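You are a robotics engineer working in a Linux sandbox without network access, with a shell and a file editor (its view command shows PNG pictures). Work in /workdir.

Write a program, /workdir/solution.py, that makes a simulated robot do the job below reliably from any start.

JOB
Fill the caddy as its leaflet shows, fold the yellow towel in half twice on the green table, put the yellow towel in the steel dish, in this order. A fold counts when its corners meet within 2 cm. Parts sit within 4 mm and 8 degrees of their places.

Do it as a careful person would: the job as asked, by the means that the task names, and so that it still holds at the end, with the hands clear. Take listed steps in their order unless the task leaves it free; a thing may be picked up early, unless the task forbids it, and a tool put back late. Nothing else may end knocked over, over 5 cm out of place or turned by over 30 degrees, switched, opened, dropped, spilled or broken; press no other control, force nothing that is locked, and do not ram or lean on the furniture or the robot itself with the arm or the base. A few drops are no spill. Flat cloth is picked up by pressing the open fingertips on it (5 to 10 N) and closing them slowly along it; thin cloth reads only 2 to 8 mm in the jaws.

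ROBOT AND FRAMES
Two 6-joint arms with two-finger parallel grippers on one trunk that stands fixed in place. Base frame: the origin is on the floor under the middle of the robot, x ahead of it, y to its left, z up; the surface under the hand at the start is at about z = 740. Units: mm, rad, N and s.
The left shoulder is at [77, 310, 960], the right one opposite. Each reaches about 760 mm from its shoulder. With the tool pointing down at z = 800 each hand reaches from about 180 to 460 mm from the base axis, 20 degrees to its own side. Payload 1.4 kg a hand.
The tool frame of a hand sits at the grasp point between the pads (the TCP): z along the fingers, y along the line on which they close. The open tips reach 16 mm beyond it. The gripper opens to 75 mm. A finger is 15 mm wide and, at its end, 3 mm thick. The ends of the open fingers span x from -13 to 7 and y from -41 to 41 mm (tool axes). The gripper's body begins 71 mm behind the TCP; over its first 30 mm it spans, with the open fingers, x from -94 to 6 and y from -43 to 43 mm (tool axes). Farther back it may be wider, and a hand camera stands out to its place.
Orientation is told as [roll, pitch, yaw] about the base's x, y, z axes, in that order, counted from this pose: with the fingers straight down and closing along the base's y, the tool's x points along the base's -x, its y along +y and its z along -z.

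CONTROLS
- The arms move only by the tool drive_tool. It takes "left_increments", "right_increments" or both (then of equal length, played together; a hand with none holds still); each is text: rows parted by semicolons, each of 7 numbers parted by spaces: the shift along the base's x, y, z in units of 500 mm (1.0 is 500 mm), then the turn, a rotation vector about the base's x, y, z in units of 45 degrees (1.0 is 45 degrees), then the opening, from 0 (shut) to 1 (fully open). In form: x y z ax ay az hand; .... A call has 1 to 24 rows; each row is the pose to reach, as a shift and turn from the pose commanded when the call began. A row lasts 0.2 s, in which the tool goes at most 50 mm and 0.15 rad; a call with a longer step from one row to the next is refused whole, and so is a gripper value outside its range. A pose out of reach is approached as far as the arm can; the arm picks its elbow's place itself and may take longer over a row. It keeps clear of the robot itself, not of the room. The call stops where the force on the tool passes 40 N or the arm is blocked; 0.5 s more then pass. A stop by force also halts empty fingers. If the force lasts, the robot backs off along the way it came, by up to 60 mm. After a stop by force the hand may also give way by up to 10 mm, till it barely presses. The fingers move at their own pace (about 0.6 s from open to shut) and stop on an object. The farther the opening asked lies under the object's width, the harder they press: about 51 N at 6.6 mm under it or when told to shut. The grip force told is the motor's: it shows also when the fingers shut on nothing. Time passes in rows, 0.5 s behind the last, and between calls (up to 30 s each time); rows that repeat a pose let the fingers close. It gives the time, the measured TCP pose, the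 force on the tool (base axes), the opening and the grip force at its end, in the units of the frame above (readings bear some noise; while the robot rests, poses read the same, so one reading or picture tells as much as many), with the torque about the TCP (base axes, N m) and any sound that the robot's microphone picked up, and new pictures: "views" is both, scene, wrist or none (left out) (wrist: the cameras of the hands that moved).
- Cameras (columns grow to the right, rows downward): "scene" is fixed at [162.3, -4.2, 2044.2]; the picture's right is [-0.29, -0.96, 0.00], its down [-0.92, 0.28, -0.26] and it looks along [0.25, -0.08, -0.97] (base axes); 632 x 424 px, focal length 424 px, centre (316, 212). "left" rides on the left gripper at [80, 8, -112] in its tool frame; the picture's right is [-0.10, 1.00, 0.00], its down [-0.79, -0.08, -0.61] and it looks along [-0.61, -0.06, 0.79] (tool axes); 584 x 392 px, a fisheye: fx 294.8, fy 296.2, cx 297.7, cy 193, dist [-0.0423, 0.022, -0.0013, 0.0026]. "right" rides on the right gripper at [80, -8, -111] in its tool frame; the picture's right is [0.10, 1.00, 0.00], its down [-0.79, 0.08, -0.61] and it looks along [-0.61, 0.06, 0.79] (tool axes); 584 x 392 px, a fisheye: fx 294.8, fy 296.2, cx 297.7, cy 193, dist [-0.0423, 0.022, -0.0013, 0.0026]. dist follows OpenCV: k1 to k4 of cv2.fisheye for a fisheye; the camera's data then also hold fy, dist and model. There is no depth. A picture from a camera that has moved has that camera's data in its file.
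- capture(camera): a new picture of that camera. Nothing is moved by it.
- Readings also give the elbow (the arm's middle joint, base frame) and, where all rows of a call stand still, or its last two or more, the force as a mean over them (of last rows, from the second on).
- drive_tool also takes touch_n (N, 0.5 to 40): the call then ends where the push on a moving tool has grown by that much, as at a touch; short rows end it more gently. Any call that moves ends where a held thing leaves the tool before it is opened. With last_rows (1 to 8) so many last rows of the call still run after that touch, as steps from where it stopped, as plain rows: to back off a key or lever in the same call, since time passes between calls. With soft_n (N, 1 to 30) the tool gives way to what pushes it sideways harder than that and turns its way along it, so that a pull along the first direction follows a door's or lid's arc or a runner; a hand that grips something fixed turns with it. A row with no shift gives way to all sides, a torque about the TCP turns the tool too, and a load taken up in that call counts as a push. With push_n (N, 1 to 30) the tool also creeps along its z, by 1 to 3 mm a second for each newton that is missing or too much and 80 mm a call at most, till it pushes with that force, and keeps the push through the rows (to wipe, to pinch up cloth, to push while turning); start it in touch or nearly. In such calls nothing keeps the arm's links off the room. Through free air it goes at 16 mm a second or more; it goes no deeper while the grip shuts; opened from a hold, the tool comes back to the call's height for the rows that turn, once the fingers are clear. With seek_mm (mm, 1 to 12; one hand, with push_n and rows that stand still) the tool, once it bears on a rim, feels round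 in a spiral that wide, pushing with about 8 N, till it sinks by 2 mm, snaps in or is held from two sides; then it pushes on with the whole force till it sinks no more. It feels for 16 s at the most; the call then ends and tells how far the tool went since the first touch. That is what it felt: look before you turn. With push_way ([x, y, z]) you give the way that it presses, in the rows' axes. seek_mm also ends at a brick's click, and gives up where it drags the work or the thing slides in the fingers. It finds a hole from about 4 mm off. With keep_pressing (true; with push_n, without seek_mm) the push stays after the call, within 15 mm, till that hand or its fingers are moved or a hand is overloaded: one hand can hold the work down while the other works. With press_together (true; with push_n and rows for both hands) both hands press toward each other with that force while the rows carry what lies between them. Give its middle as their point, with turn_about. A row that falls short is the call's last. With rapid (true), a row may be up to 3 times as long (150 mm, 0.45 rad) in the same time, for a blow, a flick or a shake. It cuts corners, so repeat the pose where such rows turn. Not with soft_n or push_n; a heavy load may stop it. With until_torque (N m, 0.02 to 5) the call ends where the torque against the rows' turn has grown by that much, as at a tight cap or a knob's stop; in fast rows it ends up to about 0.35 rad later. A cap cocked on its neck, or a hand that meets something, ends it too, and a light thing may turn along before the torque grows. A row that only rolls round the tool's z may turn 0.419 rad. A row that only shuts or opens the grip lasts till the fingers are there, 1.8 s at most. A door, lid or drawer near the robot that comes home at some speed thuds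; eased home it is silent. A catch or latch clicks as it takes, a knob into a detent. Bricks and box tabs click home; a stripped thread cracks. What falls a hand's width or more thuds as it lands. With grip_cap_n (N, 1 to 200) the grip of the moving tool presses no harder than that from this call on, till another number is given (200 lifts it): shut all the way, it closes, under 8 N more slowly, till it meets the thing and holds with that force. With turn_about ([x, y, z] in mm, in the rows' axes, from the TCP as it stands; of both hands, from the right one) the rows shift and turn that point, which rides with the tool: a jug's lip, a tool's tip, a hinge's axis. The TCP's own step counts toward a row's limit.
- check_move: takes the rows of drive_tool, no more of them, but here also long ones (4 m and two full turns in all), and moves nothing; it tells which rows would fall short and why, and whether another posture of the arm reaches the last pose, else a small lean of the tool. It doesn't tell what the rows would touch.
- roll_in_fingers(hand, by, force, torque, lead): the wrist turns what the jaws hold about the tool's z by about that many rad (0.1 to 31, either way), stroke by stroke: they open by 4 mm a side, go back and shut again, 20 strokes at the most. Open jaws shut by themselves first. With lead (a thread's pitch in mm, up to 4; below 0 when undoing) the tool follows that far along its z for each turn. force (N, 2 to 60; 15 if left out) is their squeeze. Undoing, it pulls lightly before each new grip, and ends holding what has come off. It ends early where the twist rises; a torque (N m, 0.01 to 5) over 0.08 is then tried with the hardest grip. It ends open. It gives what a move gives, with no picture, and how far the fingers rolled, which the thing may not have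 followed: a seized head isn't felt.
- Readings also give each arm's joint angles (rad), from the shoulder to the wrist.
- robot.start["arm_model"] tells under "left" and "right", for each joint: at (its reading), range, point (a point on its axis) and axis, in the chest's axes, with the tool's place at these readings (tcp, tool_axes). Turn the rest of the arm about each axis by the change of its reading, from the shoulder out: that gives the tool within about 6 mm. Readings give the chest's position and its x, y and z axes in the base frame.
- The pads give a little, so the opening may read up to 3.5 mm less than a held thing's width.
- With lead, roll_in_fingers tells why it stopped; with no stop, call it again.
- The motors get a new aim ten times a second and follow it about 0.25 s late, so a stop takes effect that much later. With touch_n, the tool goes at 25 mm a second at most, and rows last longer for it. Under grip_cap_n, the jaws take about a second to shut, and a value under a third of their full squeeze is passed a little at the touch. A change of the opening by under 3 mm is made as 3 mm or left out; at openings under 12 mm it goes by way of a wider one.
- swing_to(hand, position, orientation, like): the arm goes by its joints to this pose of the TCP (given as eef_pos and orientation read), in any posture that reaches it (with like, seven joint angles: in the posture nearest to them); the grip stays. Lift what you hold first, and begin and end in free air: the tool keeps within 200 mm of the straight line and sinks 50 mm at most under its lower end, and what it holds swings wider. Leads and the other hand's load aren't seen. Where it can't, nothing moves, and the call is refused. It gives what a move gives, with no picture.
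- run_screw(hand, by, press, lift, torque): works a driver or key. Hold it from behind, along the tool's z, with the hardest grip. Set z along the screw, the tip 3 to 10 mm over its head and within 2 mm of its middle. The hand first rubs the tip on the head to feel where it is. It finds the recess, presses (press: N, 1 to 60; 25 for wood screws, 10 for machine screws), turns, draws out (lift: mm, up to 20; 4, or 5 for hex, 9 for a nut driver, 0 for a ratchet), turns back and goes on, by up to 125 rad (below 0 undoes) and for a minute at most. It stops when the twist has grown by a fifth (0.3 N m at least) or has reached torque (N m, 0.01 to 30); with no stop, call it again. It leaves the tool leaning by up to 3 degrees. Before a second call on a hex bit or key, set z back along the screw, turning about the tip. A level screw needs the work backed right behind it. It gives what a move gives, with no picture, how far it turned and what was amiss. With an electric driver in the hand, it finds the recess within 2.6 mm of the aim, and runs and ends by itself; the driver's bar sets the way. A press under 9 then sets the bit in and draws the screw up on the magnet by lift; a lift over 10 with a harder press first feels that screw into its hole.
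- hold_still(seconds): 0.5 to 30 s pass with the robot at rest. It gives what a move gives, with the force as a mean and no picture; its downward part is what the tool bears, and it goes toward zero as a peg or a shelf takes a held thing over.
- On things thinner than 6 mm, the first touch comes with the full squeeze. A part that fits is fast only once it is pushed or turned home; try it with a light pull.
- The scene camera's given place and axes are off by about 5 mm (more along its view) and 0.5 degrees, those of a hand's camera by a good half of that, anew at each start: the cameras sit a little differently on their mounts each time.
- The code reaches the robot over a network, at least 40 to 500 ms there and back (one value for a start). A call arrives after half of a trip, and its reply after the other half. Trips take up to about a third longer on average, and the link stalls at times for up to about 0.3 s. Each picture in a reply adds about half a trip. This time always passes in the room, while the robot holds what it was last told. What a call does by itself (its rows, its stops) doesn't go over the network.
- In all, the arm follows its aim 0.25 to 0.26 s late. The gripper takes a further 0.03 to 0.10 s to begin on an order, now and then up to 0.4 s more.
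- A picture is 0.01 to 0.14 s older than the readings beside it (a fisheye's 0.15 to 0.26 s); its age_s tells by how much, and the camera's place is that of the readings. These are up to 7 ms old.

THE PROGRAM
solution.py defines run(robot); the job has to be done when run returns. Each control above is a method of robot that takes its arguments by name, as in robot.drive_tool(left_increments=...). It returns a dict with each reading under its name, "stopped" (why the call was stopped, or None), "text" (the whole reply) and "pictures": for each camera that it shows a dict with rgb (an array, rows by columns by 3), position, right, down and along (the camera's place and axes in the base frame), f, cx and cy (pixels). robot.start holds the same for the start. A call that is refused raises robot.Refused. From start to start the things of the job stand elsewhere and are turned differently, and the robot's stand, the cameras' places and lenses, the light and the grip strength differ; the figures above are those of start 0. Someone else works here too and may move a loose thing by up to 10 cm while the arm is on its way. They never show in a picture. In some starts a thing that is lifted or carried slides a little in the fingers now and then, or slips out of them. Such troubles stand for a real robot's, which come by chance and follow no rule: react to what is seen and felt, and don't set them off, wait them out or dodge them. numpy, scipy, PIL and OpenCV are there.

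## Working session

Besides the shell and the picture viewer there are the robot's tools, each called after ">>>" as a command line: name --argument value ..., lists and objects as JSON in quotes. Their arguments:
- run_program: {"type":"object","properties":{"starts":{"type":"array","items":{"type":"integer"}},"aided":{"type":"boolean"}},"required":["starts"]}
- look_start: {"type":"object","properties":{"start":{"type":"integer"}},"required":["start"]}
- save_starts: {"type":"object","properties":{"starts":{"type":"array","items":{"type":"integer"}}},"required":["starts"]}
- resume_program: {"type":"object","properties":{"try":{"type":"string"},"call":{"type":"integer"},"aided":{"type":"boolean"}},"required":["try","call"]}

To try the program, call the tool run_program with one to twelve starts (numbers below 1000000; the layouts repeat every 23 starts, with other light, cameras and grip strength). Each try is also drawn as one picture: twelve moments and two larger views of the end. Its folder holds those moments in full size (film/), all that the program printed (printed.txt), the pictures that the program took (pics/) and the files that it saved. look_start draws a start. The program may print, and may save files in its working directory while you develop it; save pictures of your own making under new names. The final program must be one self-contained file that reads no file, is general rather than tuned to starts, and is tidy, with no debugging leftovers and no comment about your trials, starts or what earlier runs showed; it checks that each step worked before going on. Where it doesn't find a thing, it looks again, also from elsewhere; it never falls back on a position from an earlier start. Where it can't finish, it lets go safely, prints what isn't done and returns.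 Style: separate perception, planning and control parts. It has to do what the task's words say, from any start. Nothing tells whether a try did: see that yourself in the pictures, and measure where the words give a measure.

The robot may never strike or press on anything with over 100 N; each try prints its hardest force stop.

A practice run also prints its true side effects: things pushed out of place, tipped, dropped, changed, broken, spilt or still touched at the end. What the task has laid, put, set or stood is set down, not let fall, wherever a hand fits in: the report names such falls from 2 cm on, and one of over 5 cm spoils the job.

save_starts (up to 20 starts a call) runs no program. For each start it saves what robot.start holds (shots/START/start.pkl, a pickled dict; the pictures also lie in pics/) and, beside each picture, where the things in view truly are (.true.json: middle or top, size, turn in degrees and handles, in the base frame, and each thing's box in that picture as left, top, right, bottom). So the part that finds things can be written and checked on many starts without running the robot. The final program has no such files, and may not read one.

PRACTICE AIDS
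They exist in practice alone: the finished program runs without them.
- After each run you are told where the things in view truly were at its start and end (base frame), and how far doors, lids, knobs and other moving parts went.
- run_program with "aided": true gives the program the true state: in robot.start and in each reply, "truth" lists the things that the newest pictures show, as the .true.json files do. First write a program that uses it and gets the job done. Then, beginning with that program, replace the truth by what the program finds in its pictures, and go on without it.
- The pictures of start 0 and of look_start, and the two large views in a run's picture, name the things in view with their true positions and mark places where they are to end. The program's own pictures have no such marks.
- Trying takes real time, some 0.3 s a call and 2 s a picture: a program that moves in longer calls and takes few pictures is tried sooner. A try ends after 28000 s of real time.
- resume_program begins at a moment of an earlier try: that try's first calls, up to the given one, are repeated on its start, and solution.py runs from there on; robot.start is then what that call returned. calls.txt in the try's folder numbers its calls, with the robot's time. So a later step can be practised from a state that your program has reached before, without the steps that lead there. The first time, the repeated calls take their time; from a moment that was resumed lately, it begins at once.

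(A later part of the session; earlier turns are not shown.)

```bash
cd /workdir && cat solution.py && wc -l src/*.py && ls w runs | head -120
```

```text
import sys; sys.path.insert(0,'/workdir/src')
from x2 import *
def run(robot):
    k=ticket(); main(robot,'AB'[k//4%2 if k<8 else k%2],k%4+1)
   218 src/a_geom.py
   502 src/b_calib.py
   351 src/c_things.py
   143 src/d_scene.py
   165 src/d_towel.py
    36 src/dev.py
   113 src/e_cloth.py
   171 src/e_space.py
   176 src/e_transfer.py
   136 src/f_rig.py
   103 src/g_moves.py
   329 src/h_caddy.py
   220 src/i_towel.py
    46 src/m0.py
   101 src/x0.py
    51 src/x1.py
    75 src/x2.py
  2936 total
runs:
003_start0
004_start0
004_start3
004_start7
005_start10
005_start15
005_start2
005_start4
006_start7
007_start10
007_start18
007_start2
008_start13
008_start14
008_start20
008_start3
008_start4
008_start6
008_start8
008_start9
009_start20
009_start21
009_start4
009_start6
009_start8
009_start9
010_start10
010_start2
010_start21
010_start9
011_start10
011_start2
011_start21
011_start9
012_start0
012_start1
012_start12
012_start13
012_start14
012_start17
012_start19
012_start2
012_start20
012_start3
012_start5
012_start8
013_start0
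013_start20
013_start3
013_start5
014_start20
014_start5
015_start0
015_start12
015_start5
015_start8
016_start0
016_start12
016_start14
016_start16
016_start17
016_start20
016_start3
016_start5
016_start7
016_start9
017_start9

w:
a.png
a1.png
b.png
b1.py
b2.py
b3.py
body.pkl
c.png
d.png
ev.py
f1.py
fitlib.py
kin0.py
lay.py
lay2.py
mont.py
o0.txt
o1.txt
off.py
off2.py
p1.py
p2.py
p3.py
p4.py
p5.py
p6.py
p7.py
p8.py
p9.py
pics.py
s1.py
s2.py
s_012_start0.pkl
s_012_start1.pkl
s_012_start12.pkl
s_012_start13.pkl
s_012_start14.pkl
s_012_start17.pkl
s_012_start19.pkl
s_012_start2.pkl
s_012_start20.pkl
s_012_start3.pkl
s_012_start5.pkl
s_012_start8.pkl
s_013_start0.pkl
s_013_start20.pkl
s_013_start3.pkl
s_013_start5.pkl
sol_caddy.py
t1.py
```

```bash
cd /workdir && cat src/x2.py && cat src/i_towel.py && cat src/e_cloth.py
```

```text
"""dev-only: towel experiments"""
from i_towel import *
from x1 import ticket,save,resume,tow
import dev,pickle,os
def top(op,M,tag):
    c=np.array(op.rig.robot.truth['yellow towel']['own_corners']); n=op.rig.robot.n
    im=np.nan_to_num(M.rgb).clip(0,255).astype(np.uint8)[::-1,::-1,::-1].copy(); px=lambda q:(int(M.grid.shape[1]-1-M.grid.cells(q)[1]),int(M.grid.shape[0]-1-M.grid.cells(q)[0]))
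    for i,q in enumerate(c): cv2.circle(im,px(q),1,(0,0,255),-1); cv2.putText(im,str(i),(px(q)[0]+(-12,4,4,-12)[i],px(q)[1]+(12,-3,12,-3)[i]),0,.35,(0,0,255),1)
    for q in M.corners()[:5]: cv2.putText(im,'%.1f'%q.flaw,(px(q.point-30*q.inward)[0]-10,px(q.point-30*q.inward)[1]+4),0,.4,(255,255,255),1)
    o=px(M.middle); o=np.clip(o,150,M.grid.shape[0]-150); cv2.imwrite(f'top_{n:03d}_{tag}.png',im[o[1]-150:o[1]+150,o[0]-150:o[0]+150]); pickle.dump((M.grid,M.rgb,M.quality,M.bare,c),open(f'map_{n:03d}.pkl','wb'))
class Dev(TowelWork):
    def log(s,tag,shoot=True):
        if shoot:
            for k in SIDES: s.rig.picture(k)
        c=tow(s.operator,tag); note('   hands',*[s.rig.hand(k).to_world(19*UP) for k in SIDES],'e10',c[1]-c[0],'e23',c[2]-c[3]); return c
    def log_map(s,M,tag,*more):
        c=tow(s.operator,tag); top(s.operator,M,tag); note('  ',*more,'maxgap',distance.pdist(c[:,:2]).max().round(),'e10',c[1]-c[0],'e23',c[2]-c[3],'e03',c[0]-c[3])
    def rect(s,tag,size=110):
        s.operator.park('left'); mid=at_height(s.rig.robot.truth['yellow towel']['centre'],743); M=s.map_towel(mid,size,cell=1.5)
        (cx,cy),(a,b),ang=cv2.minAreaRect(M.outline[:,:2].astype(np.float32)); ang=math.radians(ang)
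        while ang>math.pi/4: ang-=math.pi/2; a,b=b,a
        while ang<-math.pi/4: ang+=math.pi/2; a,b=b,a
        F=Pose((cx,cy,CLOTH_Z),rot_z(ang)); s.log_map(M,tag,F.p,round(a),round(b),round(ang*57)); return F,a,b
    def grab(s,p,yaw,opening,force,tilt=0):
        P=s.planner.hand_at('right',p,yaw,45.,least_tilt=tilt); s.operator.go('right',P.shifted(40*UP),opening,ignore=('towel',)); w=s.pinch('right',P,opening,force); s.holds['right']=Hold(P,opening); return P,w
    def watch(s,p):
        P=s.planner.hand_at('left',at_height(p,860),-math.pi/2+.3,lean=True); 
        if P is None: return
        try: s.operator.go('left',Pose(P.p,hand_axes(-math.pi/2+.3,.75)),75.)
        except Trouble as e: note('nowatch',e)
    def shot(s,tag): s.rig.picture('left'); s.rig.picture('right'); c=tow(s.operator,tag); note('   tips',s.rig.hand('right').to_world(19*UP),s.rig.arms['right'].width)
    def fold2(s,V):
        rig=s.rig; F,a,b=s.rect('f1'); save(s.operator,'f1'); yaw=bearing(F.R[:,0]); m=-a/2+90; W=lambda y,h:F.to_world((m,y,h)); s.watch(F.to_world((0,b/2+190,0)))
        H=lambda y,h,lean=0,tilt=0,yw=0:tip_pose(W(y,h),hand_axes(yaw+yw,tilt,lean))
        def R(y,h,yw=0): return s.planner.hand_at('right',W(y,h),yaw+yw,lean=True)
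        if V==1:
            op=52; y0=b/2-op/2-4; P,w=s.grab(W(y0,2),yaw,op,9); y1=-b/2+op+4; t=tilt_of(P)
            rig.move('right',H(y0-20,45,.1,t),H(y0-60,80,.3,t),H(0,88,.5,t),step=18); s.shot('mid')
            rig.move('right',H(y1+35,60,.7,t),H(y1,20,.75,t),step=15); s.shot('low'); rig.grip({'right':26},3); s.shot('open')
            rig.move('right',H(y1-60,22,.75,t),H(y1-80,70,.75,t),step=12)
        if V==2:
            op=52; y0=b/2-14; P,w=s.grab(W(y0,2),yaw+math.pi/2,op,9); q=math.pi/2; y1=-b/2+14
            rig.move('right',H(y0-25,50,0,tilt_of(P),q),H(y0-70,95,0,.4,q),H(0,110,0,.6,q),step=18); s.shot('mid')
            rig.move('right',H(y1+50,75,0,.72,q),H(y1+8,22,0,.72,q),step=15); s.shot('low'); rig.grip({'right':60},6); s.shot('open')
            rig.move('right',H(y1-30,30,0,.72,q),H(y1-50,70,0,.72,q),step=12)
        if V==3:
            op=56; y0=-b/2+op/2+4; P,w=s.grab(W(y0,2),yaw,op,9); drop=278-op-4
            rig.move('right',R(y0+10,100),R(y0-40,drop+15),step=25,rest=3); s.shot('hang')
            rig.move('right',R(y0-20,drop-20),R(y0+40,drop-75),R(y0+105,drop-135),step=18); s.shot('apex')
            rig.move('right',R(y0+80,60),R(y0+50,40),step=15); s.shot('low'); c=np.array(rig.robot.truth['yellow towel']['own_corners']); e=F.to_local(c[0])[1]+op/2+4
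            s.leave({'right':s.planner.hand_at('right',W(e,10),yaw,45.)},4)
        if V==4:
            op=60; P,w=s.grab(W(0,2),yaw,op,9)
            rig.move('right',R(0,80),R(0,135),step=15,rest=3); s.shot('hang'); t=tilt_of(P)
            rig.move('right',H(20,105,-.2,t),H(70,55,-.5,t),H(105,20,-.75,t),step=15); s.shot('low'); rig.grip({'right':28},3); s.shot('open')
            rig.move('right',H(150,25,-.75,t),H(160,70,-.75,t),step=12)
        s.holds={}; s.shot('done')
    def carry(s,V):
        rig=s.rig; F,a,b=s.rect('f2',80); save(s.operator,'f2'); yaw=bearing(F.R[:,0])+(V%2)*math.pi/2; s.watch(F.to_world((0,b/2+230,0)))
        P,w=s.grab(F.to_world((-20,0,10)),yaw,70,12); rig.move('right',s.planner.hand_at('right',F.to_world((-20,0,160)),yaw,lean=True),step=15,rest=3); s.shot('lift')
        d=s.scene.things['dish'].pose.p; rig.move('right',s.planner.hand_at('right',at_height(d,903),yaw,lean=True),step=25,rest=2)
        rig.move('right',s.planner.hand_at('right',at_height(d,790),yaw,45.),step=15); s.leave({'right':s.planner.hand_at('right',at_height(d,760),yaw,45.)},6); s.rect('dish',80)
def main(robot,mode,V):
    robot=dev.Recorder(robot); op=Operator(robot); op.survey(); work=CaddyWork(op); note('lost',op.scene.lost,'mode',mode,'V',V)
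    ok=work.fill(); print('filled',ok,robot.n,mode,V)
    if not ok: return
    T=Dev(op); T.MODE=mode; site,y=T.planner.site(); home=op.calibration.caddy.p[1]
    if y>home: print('slid',work.slide_to(y))
    save(op,'caddy')
    try:
        for k in range(2):
            if T.first_fold(site,T.free_hem(site)): break
        else: return print('no fold')
        T.fold2(V); T.carry(V)
    except Trouble as e: print('TROUBLE',e,robot.n); note('TROUBLE',e)
from h_caddy import *  # build: drop

# ======================================================================================
# Control: spreading and folding the towel
# ======================================================================================
OUTWARD = {"left": 1.0, "right": -1.0}


class Hold:
    """Cloth in a hand: the opening that gathered it, and the hand's pose when it did."""

    def __init__(self, pose, opening, corner=None):
        self.pose, self.opening, self.corner = pose, opening, corner


class ClothHands:
    """The ways in which the hands take cloth and leave it."""

    def __init__(self, operator):
        self.operator, self.rig, self.scene, self.space = operator, operator.rig, operator.scene, operator.space
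        self.planner = ClothPlanner(self.space)
        self.holds = {}

    def map_towel(self, middle, size=150.0, side="right", cell=2.0):
        """Look at the towel from above till all of its outline is well seen."""
        self.operator.park(other(side))
        towel = TowelMap(middle, 225.0 * cell, cell)
        points = Grid(np.subtract(middle[:2], size), np.add(middle[:2], size), size).points(CLOTH_Z).reshape(-1, 3)
        for _ in range(4):
            towel.add(self.operator.view(side, points, (300.0, 360.0, 420.0), towel.eyes), self.scene.hidden("towel"))
            if not towel.area:
                raise Trouble("the towel is not where it was")
            points = towel.doubtful(0.12)[::3]
            if len(points) < 2:
                break
            points = points + 25.0 * line_of_sight(towel.middle, points)[0]
        self.scene.things["towel"] = Heap(towel)
        return towel

    def sight(self, side, corner, reach=30.0):
        """The corner as the hand's own camera shows it now, in the arm's terms; or None."""
        view = self.operator.look(side)
        patch = TowelMap(corner.point, 130.0, 1.0)
        patch.add(view, self.scene.hidden("towel"))
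        seen = patch.corner_near(corner.point, reach)
        return seen and seen.placed(view.slack)

    def press(self, poses, force):
        """Bring the fingertips down to these poses from just above, and press them on the cloth."""
        rig = self.rig
        above = {side: pose.shifted(8.0 * UP) for side, pose in poses.items()}
        rig.follow({side: [pose] for side, pose in above.items()}, step=25.0)
        rig.settle(above, 1.0, 2)
        rig.nudge({side: rig.arms[side].give(pose, -force * UP, pose.to_world(FINGER_TIP * UP)) - 8.0 * np.eye(6)[2]
                   for side, pose in poses.items()}, step=10.0, rest=2)

    def pinch(self, side, pose, opening, force=6.0, lift=15.0):
        """Gather the cloth under the open fingertips and lift it a little; gives the thickness that they hold."""
        rig = self.rig
        self.press({side: pose}, force)
        if not rig.grip({side: 0.0}, round(opening / 7.0)):
            rig.grip({side: 0.0}, 2)
        rig.move(side, pose.shifted(lift * UP), step=12.0)
        note('pinch', side, opening, force, 'tilt', tilt_of(pose) * 57, 'width', rig.arms[side].width)
        return rig.arms[side].width

    def take_corner(self, side, corner, hem, sense):
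        """Pinch the corner, with a wider opening each time that the fingers miss."""
        for opening in (PINCH_OPENING, PINCH_OPENING + 10.0, PINCH_OPENING + 20.0):
            pose = self.planner.corner_hand(side, corner, hem, sense, opening)
            if pose is None:
                raise Trouble(f"the {side} hand cannot reach the towel's corner")
            self.operator.go(side, self.space.lifted(side, pose, pose.p[2] + SIGHT_HEIGHT), opening, ignore=("towel",))
            seen = self.sight(side, corner)
            note('sight', side, seen and (seen.point - corner.point, seen.flaw))
            corner = seen or corner
            pose = self.planner.corner_hand(side, corner, hem, sense, opening) or pose
            if self.pinch(side, pose, opening) > 1.0:
                self.holds[side] = Hold(pose, opening, corner)
                return
            self.rig.grip({side: opening}, 2)
            self.operator.rise(side, 40.0)
        raise Trouble(f"the {side} hand does not get hold of the towel")

    def check_holds(self):
        if any(self.rig.arms[side].width < 1.0 for side in self.holds):
            raise Trouble("the towel has slipped out of the fingers")

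    def leave(self, poses, force=2.5, shifts=None):
        """Set the held cloth down and spread it again with the opening fingertips, which may shift meanwhile."""
        rig = self.rig
        self.press(poses, force)
        openings = {side: self.holds.pop(side).opening for side in poses}
        shares = np.linspace(0.0, 1.0, 2 + round(max(openings.values()) / 7.0))[1:]
        shifts = shifts or {side: np.zeros(3) for side in poses}
        rig.drive({side: [rig.arms[side].aim.shifted(share * shifts[side]) for share in shares] for side in poses},
                  {side: list(rig.arms[side].width + shares * (openings[side] - rig.arms[side].width)) for side in poses})
        rig.follow({side: [pose.shifted(shifts[side] + rise * UP) for rise in (10.0, 45.0)] for side, pose in poses.items()},
                   step=15.0)

    def drag(self, drag):
        self.operator.park(other(drag.side))
        self.take_corner(drag.side, drag.corner, drag.hem, drag.sense)
        self.rig.move(drag.side, *drag.way[:-1], drag.way[-1].shifted(12.0 * UP), step=28.0)
        self.check_holds()
        self.leave({drag.side: drag.way[-1]}, 1.0)


class TowelWork(ClothHands):
    """Spreads the towel, folds it twice and lays it in the dish."""

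    MODE = "A"

    def grips(self):
        return {"A": {"left": ("ahead", -1.0), "right": ("behind", 1.0)}, "B": {"left": ("behind", 1.0), "right": ("ahead", -1.0)}}[self.MODE]

    def insets(self, side):
        """How far the fingertips are from the held corner: along the hem and into the cloth, and the hem that they gathered."""
        opening = self.holds[side].opening
        return (opening / 2 + END_INSET, EDGE_INSET, opening / 2 - 3.0) if self.MODE == "A" else (EDGE_INSET, opening / 2 + END_INSET, 2.0)

    def within_reach(self, hem):
        hands = [self.planner.corner_hand(side, getattr(hem, side), *self.grips()[side]) for side in SIDES]
        if hem.along[1] > -0.7 or None in hands or max(map(tilt_of, hands)) > 0.5:
            return False
        return self.space.gap(*(self.space.balls(side, hand, PINCH_OPENING) for side, hand in zip(SIDES, hands))) > 30.0

    def free_hem(self, site):
        """Draw corners out of the heap till a short hem lies free where both hands reach it."""
        for _ in range(8):
            towel = self.map_towel(self.scene.things["towel"].middle)
            hems, corners = towel.hems(), towel.corners()
            self.log_map(towel, 'hems', [(hem.left.point[:2], hem.right.point[:2], round(hem.flaw, 1)) for hem in hems])
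            drags = []
            for hem in sorted(hems, key=lambda hem: hem.flaw + 2.0 * hem.along[1]):
                if self.within_reach(hem):
                    return hem
                ends = {side: site + (0.0, OUTWARD[side] * TOWEL_WIDTH / 2, 0.0) for side in SIDES}
                end = max(SIDES, key=lambda side: np.linalg.norm(ends[side] - getattr(hem, side).point) + 120.0 * (side == "left"))
                drags += [self.planner.drag(side, getattr(hem, end), ends[end], heading(-0.5 * OUTWARD[end])) for side in SIDES[::-1]]
            drag = next(filter(None, itertools.chain(drags, map(self.planner.stretch, corners[:4]))), None)
            if drag is None:
                raise Trouble("no corner of the towel can be taken")
            note('drag', drag.side, drag.corner.point, drag.corner.flaw, drag.way[-1].p)
            self.drag(drag)
        raise Trouble("no hem of the towel comes free")

    def both(self, corners, ahead, height, lean=True):
        """The hands that hold the hem stretched, `ahead` of these corner places and `height` above the table."""
        middle, along = (corners["left"] + corners["right"]) / 2, unit(at_height(corners["right"] - corners["left"], 0.0))
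        forward, hands = np.cross(UP, along), {}
        for side in SIDES:
            inset, depth, gathered = self.insets(side)
            point = middle - OUTWARD[side] * (TOWEL_WIDTH / 2 - inset - gathered) * along + (depth + ahead) * forward
            yaw = bearing(forward) - (self.MODE == "B") * OUTWARD[side] * math.pi / 2
            hands[side] = self.planner.hand_at(side, at_height(point, CLOTH_Z + height), yaw, 0.0 if lean else 45.0, lean, most_tilt=1.1)
            if hands[side] is None:
                raise Trouble(f"the {side} hand cannot carry the hem there")
        return hands

    def carry_hem(self, corners, way, step=28.0, rest=1):
        stops = [self.both(corners, *stop) for stop in way]
        if not self.rig.follow({side: [stop[side] for stop in stops] for side in SIDES}, step=step, rest=rest):
            note(self.rig.reply['text'][:300])
            raise Trouble("the hands were stopped with the towel")
        self.check_holds()

    def lower_corners(self, expected, reach):
        """The corners of the layer on the table, each as its own hand sees it; None where it does not."""
        found = {}
        for side in SIDES:
            seen = self.sight(side, Corner(expected[side], UP, UP, 0.0, 0), reach)
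            square = seen is not None and seen.flaw < 3.0 and seen.inward @ heading(-OUTWARD[side] * math.pi / 4) > 0.85
            found[side] = seen.point if square else None
        note('lower', found)
        return found

    def shake(self):
        rig = self.rig
        beats = [(30.0, 0.0, 20.0), (-30.0, 0.0, -45.0)] * 4 + [(0.0, 0.0, 0.0)] * 6
        rig.drive({side: [rig.arms[side].aim.shifted(beat) for beat in beats] for side in SIDES}, rapid=True)

    def first_fold(self, site, hem):
        """Hang the towel by the hem, lay its lower half on the table and bring the hem back over the lower corners."""
        self.operator.park("right")
        for side in SIDES:
            self.take_corner(side, getattr(hem, side), *self.grips()[side])
        self.check_holds()
        corners = {side: site + (0.0, OUTWARD[side] * TOWEL_WIDTH / 2, 0.0) for side in SIDES}
        drop = TOWEL_LENGTH - (16.0 if self.MODE == "A" else 45.0)
        self.carry_hem(corners, [(40.0, 110.0)])
        for attempt in range(3):
            self.carry_hem(corners, [(20.0, 250.0), (-45.0, drop + 20.0)], 35.0, 3)
            if attempt:
                self.shake()
            self.log('hang')
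            self.carry_hem(corners, [(-20.0, drop - 25.0), (60.0, drop - 100.0), (170.0, drop - 200.0)], 25.0)
            self.log('apex')
            self.carry_hem(corners, [(130.0, 105.0), (60.0, 65.0)], 22.0)
            for shift in (0.0, -45.0, 45.0):
                if shift:
                    self.carry_hem(corners, [(60.0 + shift, 65.0)], 22.0)
                lower = self.lower_corners({side: corners[side] + (shift, 0.0, 0.0) for side in SIDES}, 65.0)
                if all(point is not None for point in lower.values()):
                    break
            self.log('near', False)
            if all(point is not None for point in lower.values()) and abs(np.linalg.norm(lower["left"] - lower["right"]) - TOWEL_WIDTH) < 10.0:
                break
        else:
            self.carry_hem(corners, [(200.0, 60.0)])
            self.leave(self.both(corners, 200.0, 10.0), 0.0)
            return False
        self.carry_hem(lower, [(25.0, 30.0)], 15.0)
        again = self.lower_corners(lower, 15.0)
        lower = {side: lower[side] if again[side] is None else again[side] for side in SIDES}
        along = unit(lower["right"] - lower["left"])
        shifts = {side: -OUTWARD[side] * self.insets(side)[2] * along for side in SIDES}
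        self.leave(self.both(lower, 0.0, 2.0, False), 2.5, shifts)
        self.log('left')
        return True
from e_transfer import *  # build: drop

# ======================================================================================
# Planning: pinching, dragging and folding cloth
# ======================================================================================
PINCH_OPENING = 40.0
EDGE_INSET, END_INSET = 16.0, 5.0
SIGHT_HEIGHT = 90.0


def tilt_of(pose):
    """The angle between the pose's z axis and the vertical."""
    return math.acos(min(1.0, abs(pose.R[2, 2])))


def pinch_point(corner, closing, opening):
    """The middle between two fingertips that both stand on the cloth at this corner and close along one of its hems."""
    across = unit(np.cross(UP, closing))
    across *= np.sign(across @ corner.inward)
    beside = max(corner.ahead, corner.behind, key=lambda hem: hem @ across)
    return at_height(corner.point + (opening / 2 + END_INSET) * closing
                     + EDGE_INSET * beside / max(beside @ across, 0.7), CLOTH_Z - 2.0)


class Drag:
    """A corner's way over the table: which of its hems the fingers close along, their sense, and the hand's poses."""

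    def __init__(self, side, corner, hem, sense, way, cost):
        self.side, self.corner, self.hem, self.sense, self.way, self.cost = side, corner, hem, sense, way, cost


class ClothPlanner:
    """Chooses where the towel is folded, and the hands' poses on it."""

    def __init__(self, space):
        self.space, self.scene = space, space.scene

    def site(self):
        """The middle of the folded towel's near side, and the least y of the caddy's middle that leaves room for it."""
        table, dish = self.scene.calibration.table.p, self.scene.things["dish"].pose
        dish_edge = dish.p[1] + np.abs(dish.R[1, :2]) @ DISH_HALF[:2]
        room = TOWEL_WIDTH / 2 + 75.0 + CADDY_HALF[0]
        farthest = table[1] + TABLE_HALF[1] - CADDY_HALF[0] - 30.0
        y = max(min(-70.0, farthest - room), dish_edge + TOWEL_WIDTH / 2 + 35.0)
        return np.array([max(300.0, table[0] - TABLE_HALF[0] + 70.0), y, CLOTH_Z]), min(y + room, farthest)

    def hand_at(self, side, point, yaw, rise=0.0, lean=False, least_tilt=0.0, most_tilt=0.85):
        """The least tilted hand with this yaw and its fingertips at the point that can also rise so far; or None.

        Without `lean` it tilts about the line on which the fingers close, so that both tips stay level.
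        """
        azimuth = self.space.kinematics[side].azimuth(point)
        for tilt in np.arange(least_tilt, most_tilt + 0.01, 0.05):
            axes = (rot(-tilt * heading(azimuth + math.pi / 2)) @ hand_axes(yaw) if lean
                    else hand_axes(yaw, tilt * np.sign(math.cos(yaw - azimuth))))
            pose = tip_pose(point, axes)
            if self.space.reaches(side, pose, 0.1) and self.space.reaches(side, pose.shifted(rise * UP), 0.06):
                return pose
        return None

    def free(self, side, pose, opening=PINCH_OPENING):
        return self.space.clearance(side, pose, opening, ignore=("towel", "arm")) > 6.0

    def corner_hand(self, side, corner, hem, sense, opening=PINCH_OPENING):
        """The hand that pinches the corner along its hem "ahead" or "behind", with its y axis that way (sense 1) or back."""
        closing = getattr(corner, hem)
        pose = self.hand_at(side, pinch_point(corner, closing, opening), bearing(sense * closing) - math.pi / 2, 45.0,
                            most_tilt=0.65)
        return pose if pose is not None and self.free(side, pose, opening) else None

    def drag(self, side, corner, end, inward, slack=(0.0, 0.3, -0.3, 0.6, -0.6, 0.9, -0.9)):
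        """The best drag that leaves the corner at `end` with the cloth about toward `inward`; or None."""
        drags = []
        for hem, sense in itertools.product(("ahead", "behind"), (1.0, -1.0)):
            first = self.corner_hand(side, corner, hem, sense)
            if first is None:
                continue
            tips = first.to_world(TIP_REACH * UP)
            for turn in slack:
                whole = wrap(bearing(inward) + turn - bearing(corner.inward))
                yaw, goal = bearing(first.R[:, 1]) - math.pi / 2, end + rot_z(whole) @ (tips - corner.point)
                count = 2 + int(np.linalg.norm(goal - tips) / 70.0)
                way = [self.hand_at(side, at_height(tips + k / count * (goal - tips), CLOTH_Z + 18.0 * (k < count)),
                                    yaw + k / count * whole, 45.0, lean=True) for k in range(1, count + 1)]
                if all(pose is not None and self.free(side, pose) for pose in way):
                    cost = abs(turn) + 2.0 * tilt_of(first) + tilt_of(way[-1]) + 3.0 * abs(way[-1].R[2, 1])
                    drags.append(Drag(side, corner, hem, sense, way, cost))
                    break
        return min(drags, key=lambda drag: drag.cost, default=None)

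    def room(self, points):
        """The least distance of points on the table from its edges and from the things on it."""
        gaps = [thing.distance(points + 5.0 * UP) for name, thing in self.scene.things.items() if name != "towel"]
        return float(np.min([*gaps, self.scene.calibration.inside_table(points)]))

    def stretch(self, corner):
        """The best drag that draws the corner out of the heap, so that the hem behind it straightens; or None."""
        anchor = corner.point + 165.0 * corner.behind
        choices = []
        for turn, length in itertools.product(np.arange(-0.9, 1.21, 0.15), (130.0, 160.0, 190.0, 220.0)):
            end = corner.point - length * (rot_z(turn) @ corner.behind)
            span, back = np.linalg.norm(end - anchor), unit(anchor - end)
            room = self.room(np.linspace(end, end + min(span, TOWEL_WIDTH) * back, 12))
            merit = min(span, 350.0) + 1.5 * min(room, 45.0) - 25.0 * abs(turn - 0.3)
            merit -= 0.5 * max(np.linalg.norm((end - self.space.kinematics["right"].base)[:2]) - 580.0, 0.0)
            if room > 5.0:
                choices.append((merit, end, rot_z(-math.pi / 4) @ back))
        for side in SIDES[::-1]:
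            for merit, end, inward in sorted(choices, key=lambda choice: -choice[0])[:12]:
                drag = self.drag(side, corner, end, inward)
                if drag is not None:
                    return drag
        return None
```

```bash
cd /workdir && cat src/x1.py src/dev.py src/f_rig.py src/g_moves.py
```

```text
"""dev-only: aided experiment helpers (2)"""
from h_caddy import *
import dev, pickle, time, os, types
np.set_printoptions(precision=1,suppress=True,linewidth=170)
def ticket(path='/workdir/w/ticket'):
    k=0
    while True:
        try: os.close(os.open(f'{path}_{k}',os.O_CREAT|os.O_EXCL)); return k
        except FileExistsError: k+=1
def fresh(robot,run,call):
    """an Operator for a resumed try without a pickled state"""
    L=dev.load(f'/workdir/runs/{run}/log.pkl'); robot=dev.Recorder(robot); robot.n=call
    op=Operator(types.SimpleNamespace(start=L[0][3])); rig=op.rig; rig.robot=robot
    for n,name,kw,r in L[1:call+1]:
        if name!='drive_tool': continue
        rig.take(r)
        for s in SIDES:
            if f'{s}_increments' in kw:
                row=np.array(kw[f'{s}_increments'].split(';')[-1].split(),float); a=rig.arms[s]
                a.aim=a.read if (r['stopped'] or 'out of reach' in r['text']) else a.aim.nudged(np.r_[row[:3]*500,row[3:6]*math.pi/4]); a.opening=row[6]*75
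    for l in L[:call+1]:
        for t in l[3].get('truth',[]) or []: robot.truth[t['name']]=dict(t,call=l[0])
    return op
def save(op,tag,*more):
    r=op.rig.robot; op.rig.robot=None; pickle.dump((op,r.n,r.truth,*more),open(f'state_{tag}.pkl','wb')); op.rig.robot=r; note('saved',tag)
def resume(robot,path):
    op,n,truth,*more=pickle.load(open(path,'rb')); r=op.rig.robot=dev.Recorder(robot); r.truth.update({**truth,**r.truth}); r.n=n; return (op,*more)
def tow(op,tag=''):
    r=op.rig.robot; t=r.truth['yellow towel']; c=np.array(t['own_corners'])
    note(tag,'corners',c.astype(int).tolist(),'open',t['lies_open'],'top',t['top_z'],'' if t['call']==r.n else 'OLD',{k:v for k,v in t.items() if k not in('name','centre','corners','top_z','own_corners','lies_open','box','call')} or ''); return c
def reach(op,side,p,yaw=None,tilt=0.0,rise=0,lean=False):
    az=op.space.kinematics[side].azimuth(p); yaw=az if yaw is None else yaw
    for t in np.arange(tilt,1.3,0.05):
        R=rot(-t*heading(az+math.pi/2))@hand_axes(yaw) if lean else hand_axes(yaw,t*np.sign(math.cos(yaw-az)))
        P=tip_pose(p,R)
        if op.space.reaches(side,P) and op.space.reaches(side,P.shifted((0,0,rise))): return P
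def pinch(op,poses,opening=40,force=6,rows=6,lift=25,shot=()):
    rig=op.rig
    for k,P in poses.items(): op.go(k,P.shifted((0,0,45)),opening,ignore=('towel',))
    rig.follow({k:[P.shifted((0,0,8))] for k,P in poses.items()},step=25); rig.settle({k:P.shifted((0,0,8)) for k,P in poses.items()},1.0,2)
    up={k:rig.arms[k].aim for k in poses}; f0={k:rig.arms[k].force for k in poses}
    rig.nudge({k:np.array([0,0,-8,0,0,0])+rig.arms[k].give(P,-force*UP,P.to_world((0,0,16))) for k,P in poses.items()},step=10,rest=2)
    for k,P in poses.items(): note(k,'press dev',P.twist_to(rig.hand(k))[:3],'f',rig.arms[k].force-f0[k],'tilt',round(math.degrees(math.acos(min(1,-P.R[2,2])))))
    for k in shot: rig.picture(k)
    if not rig.grip({k:0 for k in poses},rows): note('cut',rig.reply['stopped'][:70]); rig.grip({k:0 for k in poses},2)
    rig.drive({k:straight(rig.arms[k].aim,up[k].shifted((0,0,lift-8)),12,.1)+[up[k].shifted((0,0,lift-8))] for k in poses})
    for k in poses: note(k,'width',rig.arms[k].width)
    for k in shot: rig.picture(k)
    return {k:rig.arms[k].width>1.0 for k in poses}
def release(op,sides,opening=40,lift=60):
    op.rig.grip({k:opening for k in sides},3); op.rig.follow({k:[op.space.lifted(k,op.rig.hand(k),op.rig.hand(k).p[2]+lift)] for k in sides},step=25)
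"""Development-only helpers (recording)."""
import pickle, cv2, numpy as np, time
class Recorder:
    def __init__(self, robot):
        self._r = robot; self.Refused = robot.Refused; self.start = robot.start; self.n = 0
        self.f = open('log.pkl', 'wb'); self._save('start', {}, robot.start); self.last = robot.start; self.truth = {}
        self._truth(robot.start); REC[0] = self
    def _truth(self, r):
        t = r.get('truth')
        if t:
            for th in (t['things'] if isinstance(t, dict) else t):
                self.truth[th['name']] = dict(th, call=self.n)
    def _save(self, name, kw, r):
        r = dict(r); r['pictures'] = {c: dict(p, rgb=cv2.imencode('.png', p['rgb'])[1]) for c, p in r.get('pictures', {}).items()}
        pickle.dump((self.n, name, kw, r), self.f); self.f.flush()
    def __getattr__(self, name):
        fn = getattr(self._r, name)
        def call(**kw):
            self.n += 1
            r = fn(**kw); self._save(name, kw, r); self._truth(r); self.last = r
            return r
        return call
def load(path, decode=True):
    out = []
    with open(path, 'rb') as f:
        while True:
            try: n, name, kw, r = pickle.load(f)
            except (EOFError, pickle.UnpicklingError): break
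            if decode:
                for p in r['pictures'].values(): p['rgb'] = cv2.imdecode(p['rgb'], 1)
            out.append((n, name, kw, r))
    return out
REC=[None]
def note(*a):
    np.set_printoptions(precision=1,suppress=True,linewidth=170)
    with open('dbg.txt','a') as f: print(REC[0].n if REC[0] else '',*[round(float(x),2) if isinstance(x,(float,np.floating)) else x for x in a],file=f)
from e_cloth import *  # build: drop

# ======================================================================================
# Control: the arms, moved in true poses
# ======================================================================================
MOST_ROWS = 24
JOINT_STIFFNESS = 1000.0 * np.array([80.0, 80.0, 80.0, 10.0, 10.0, 10.0])


class Arm:
    """One arm's latest readings and the pose that it was last told to take."""

    def __init__(self, side, start):
        self.side = side
        self.kinematics = Kinematics(start["arm_model"][side], np.array(start["chest position"], float))
        self.take(start)
        self.aim, self.opening = self.read, FULL_OPENING
        self.nominal_mount = self.read.inverse() @ Camera(start["pictures"][side]).pose

    def take(self, reply):
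        def reading(name):
            return np.array(reply[f"{self.side}_{name}"], float)

        turn = Rotation.from_euler("xyz", reading("orientation")).as_matrix()
        self.read = Pose(reading("eef_pos"), turn @ FINGERS_DOWN)
        self.q = reading("joint angles")[list(Kinematics.MOVING)]
        self.force = reading("mean force" if f"{self.side}_mean force" in reply else "wrist_force")
        self.width = float(reading("grip_width"))

    def give(self, pose, force, point):
        """How far the command must lie beyond `pose` for the hand to exert `force` at `point`."""
        q = self.kinematics.inverse(pose)[0]
        tool, points, axes = self.kinematics.chain(q)
        torques = np.cross(axes, point - points) @ force
        return tool.twist_to(self.kinematics.forward(q + torques / JOINT_STIFFNESS))


class Rig:
    """Drives the robot: turns true poses into rows, follows the commands and takes pictures."""

    def __init__(self, robot):
        self.robot = robot
        self.arms = {side: Arm(side, robot.start) for side in SIDES}
        self.kinematics = {side: arm.kinematics for side, arm in self.arms.items()}
        self.calibration = Calibration(self.kinematics)
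        self.reply = robot.start
        for side, arm in self.arms.items():
            view = View(side, robot.start["pictures"][side], arm.read, arm.q, arm.width)
            self.calibration.mounts[side] = measure_mount([view], arm.nominal_mount)

    def hand(self, side):
        """Where the hand truly is."""
        return self.calibration.true_tool(side, self.arms[side].read, self.arms[side].q)

    def drive(self, paths, openings=None, **options):
        """Play commanded poses (and openings in mm) row by row; tells whether all rows ran."""
        openings = openings or {}
        count = max(len(rows) for rows in (*paths.values(), *openings.values()))
        for first in range(0, count, MOST_ROWS):
            arguments = {}
            for side in {*paths, *openings}:
                arm = self.arms[side]
                path, widths = paths.get(side, [arm.aim]), openings.get(side, [arm.opening])
                rows = []
                for k in range(first, min(count, first + MOST_ROWS)):
                    pose, width = path[min(k, len(path) - 1)], widths[min(k, len(widths) - 1)]
                    twist = arm.aim.twist_to(pose)
                    numbers = [*twist[:3] / 500, *twist[3:] / (math.pi / 4), np.clip(width / FULL_OPENING, 0, 1)]
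                    rows.append(" ".join(f"{number:.5f}" for number in numbers))
                arguments[f"{side}_increments"] = "; ".join(rows)
                arm.aim, arm.opening = pose, width
            self.take(self.robot.drive_tool(views="none", **arguments, **options))
            cut_short = self.reply["stopped"] is not None or "out of reach" in self.reply["text"]
            if cut_short:
                for side in paths:
                    self.arms[side].aim = self.arms[side].read
            if cut_short:
                return False
        return True

    def take(self, reply):
        self.reply = reply
        for arm in self.arms.values():
            arm.take(reply)

    def follow(self, ways, step=45.0, turn=0.13, rest=1, openings=None, **options):
        """Move the hands through true poses on straight lines; all hands pass their n-th pose together."""
        paths = {side: [] for side in ways}
        for k in range(max(len(way) for way in ways.values())):
            legs = {}
            for side, way in ways.items():
                start = paths[side][-1] if paths[side] else self.arms[side].aim
                legs[side] = (start, self.calibration.reading_for(side, way[min(k, len(way) - 1)]))
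            count = max(len(straight(start, end, step, turn)) for start, end in legs.values())
            for side, (start, end) in legs.items():
                paths[side] += [start.toward(end, (n + 1) / count) for n in range(count)]
        return self.drive({side: path + path[-1:] * rest for side, path in paths.items()}, openings, **options)

    def move(self, side, *way, opening=None, **options):
        return self.follow({side: way}, openings=None if opening is None else {side: [opening]}, **options)

    def play(self, side, poses, openings=None):
        """Move the hand through true poses, one a row."""
        path = [self.calibration.reading_for(side, pose) for pose in poses]
        return self.drive({side: straight(self.arms[side].aim, path[0]) + path[1:]}, openings and {side: openings})

    def nudge(self, twists, step=20.0, rest=1, **options):
        """Shift the commands by these twists, whatever they were."""
        paths = {side: straight(self.arms[side].aim, self.arms[side].aim.nudged(twist), step, 0.1)
                 for side, twist in twists.items()}
        return self.drive({side: path + path[-1:] * rest for side, path in paths.items()}, **options)

    def settle(self, goals, tolerance=0.6, rounds=3):
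        """Correct the commands until the hands rest at these true poses."""
        for _ in range(rounds):
            misses = {side: self.hand(side).twist_to(goal) for side, goal in goals.items()}
            misses = {side: miss for side, miss in misses.items()
                      if max(np.linalg.norm(miss[:3]), 60 * np.linalg.norm(miss[3:])) > tolerance}
            if not misses or not self.nudge(misses):
                break

    def grip(self, openings, rows=4, **options):
        """Bring the fingers to these openings (mm) evenly over so many rows."""
        ramps = {side: list(np.linspace(self.arms[side].opening, width, rows + 1)[1:])
                 for side, width in openings.items()}
        return self.drive({}, ramps, **options)

    def picture(self, side):
        """A new view from the resting hand, placed by the arm's model."""
        arm = self.arms[side]
        picture = self.robot.capture(camera=side)["pictures"][side]
        read = Camera(picture).pose @ arm.nominal_mount.inverse()
        view = View(side, picture, read, arm.kinematics.inverse(read)[0], arm.width)
        view.mask_hand(self.calibration.mounts[side])
        self.calibration.place(view)
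        return view
from f_rig import *  # build: drop

# Hand poses (x, y, z, yaw, tilt) from which the cameras together see all of the table that the arms reach.
STATIONS = {"left": [(280, 230, 960, -0.15, -0.05), (400, 130, 1000, -0.35, 0.15), (450, 170, 1010, -0.15, 0.45),
                     (460, 400, 1010, 0.1, 0.35), (330, 450, 970, 0.3, 0.05)],
            "right": [(280, -570, 970, -0.6, 0.05), (400, -520, 1010, -0.3, 0.3), (460, -300, 1010, 0.0, 0.45),
                      (410, -130, 1000, 0.2, 0.2), (260, -110, 960, 0.6, 0.0)]}


class Trouble(Exception):
    """A step did not go as planned; whoever asked for it may look again and retry."""


class Load:
    """A part in a hand, at `grip` in the tool frame."""

    def __init__(self, name, grip):
        self.name, self.shape, self.grip = name, SHAPES[name], grip

    def balls(self):
        balls = self.shape.balls()
        return np.column_stack([self.grip.to_world(balls[:, :3]), balls[:, 3]])

    def solid(self, hand):
        return Solid(self.shape, hand @ self.grip)


class Operator:
    """Planned moves and looks, shared by the steps of the job."""

    def __init__(self, robot):
        self.rig = Rig(robot)
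        self.calibration = self.rig.calibration
        self.scene = Scene(self.calibration)
        self.space = Space(self.scene)
        self.loads = {side: None for side in SIDES}

    def note_arms(self):
        for side in SIDES:
            self.space.note_arm(side, self.rig.hand(side), self.rig.arms[side].opening)

    def go(self, side, goal, opening=None, ignore=(), lift=0.0):
        """Take the hand to a true pose through free air, after lifting it straight up by `lift`."""
        self.note_arms()
        width, load = max(self.rig.arms[side].width, opening or 0.0), self.loads[side]
        start = self.rig.hand(side).shifted(lift * UP)
        way = self.space.route(side, start, goal, width, load and load.balls(), ignore)
        if way is None:
            raise Trouble(f"the {side} hand has no free way")
        first = straight(self.rig.hand(side), start, 20.0) + [start] if lift else []
        if not self.rig.move(side, *first, *way, opening=opening, step=49.5, turn=0.148):
            raise Trouble(f"the {side} hand was stopped on its way")
        if np.linalg.norm(self.rig.hand(side).p - goal.p) > 12.0:
            raise Trouble(f"the {side} hand has not arrived")

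    def rise(self, side, height):
        """Lift the hand by up to this much, as straight as its reach allows."""
        hand = self.rig.hand(side)
        for rise in np.arange(height, 0.0, -10.0):
            goal = self.space.lifted(side, hand, hand.p[2] + rise)
            if goal is not None and np.linalg.norm((goal.p - hand.p)[:2]) < 0.4 * rise:
                self.rig.move(side, goal, step=20.0)
                return

    def rest_pose(self, side):
        sign = 1.0 if side == "left" else -1.0
        return Pose((260.0, sign * 520.0, 960.0), hand_axes(sign * 0.8, 0.1))

    def park(self, side):
        if np.linalg.norm(self.rig.hand(side).p - self.rest_pose(side).p) > 30.0:
            self.go(side, self.rest_pose(side))

    def look(self, side, expect_caddy=False):
        """A view from the hand, placed exactly; the scene learns from it."""
        view = self.rig.picture(side)
        held = [load.solid(self.rig.hand(hand)) for hand, load in self.loads.items() if load]
        view.shows_caddy = self.scene.align(view, held)
        if view.shows_caddy is False and expect_caddy:
            view.shows_caddy = self.scene.find_caddy([view], held)
        self.scene.check_parts(view, held)
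        return view

    def view(self, side, points, heights, avoid=(), expect_caddy=False):
        """Move the open hand to where its camera shows the points, and look."""
        self.note_arms()
        pose = self.space.viewpoint(side, np.atleast_2d(points), heights, self.rig.hand(side), avoid)
        if pose is None:
            raise Trouble(f"the {side} hand has no place to look from")
        self.go(side, pose, None if self.loads[side] else FULL_OPENING)
        return self.look(side, expect_caddy)

    def survey(self, shift=(0.0, 0.0, 0.0)):
        """Look over the whole table with both hands, and find everything anew."""
        views = []
        for side in SIDES if self.scene.things else ():
            self.park(side)
        for stations in zip(*STATIONS.values()):
            goals = {side: Pose(np.add(station[:3], shift), hand_axes(*station[3:]))
                     for side, station in zip(STATIONS, stations)}
            ways = {side: self.space.sweep(side, self.rig.hand(side), goal) for side, goal in goals.items()}
            self.rig.follow(ways, 49.5, 0.148, rest=2, openings={side: [FULL_OPENING] for side in SIDES})
            views += [self.rig.picture(side) for side in SIDES]
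        self.scene.take_in(views, [load.name for load in self.loads.values() if load])
```

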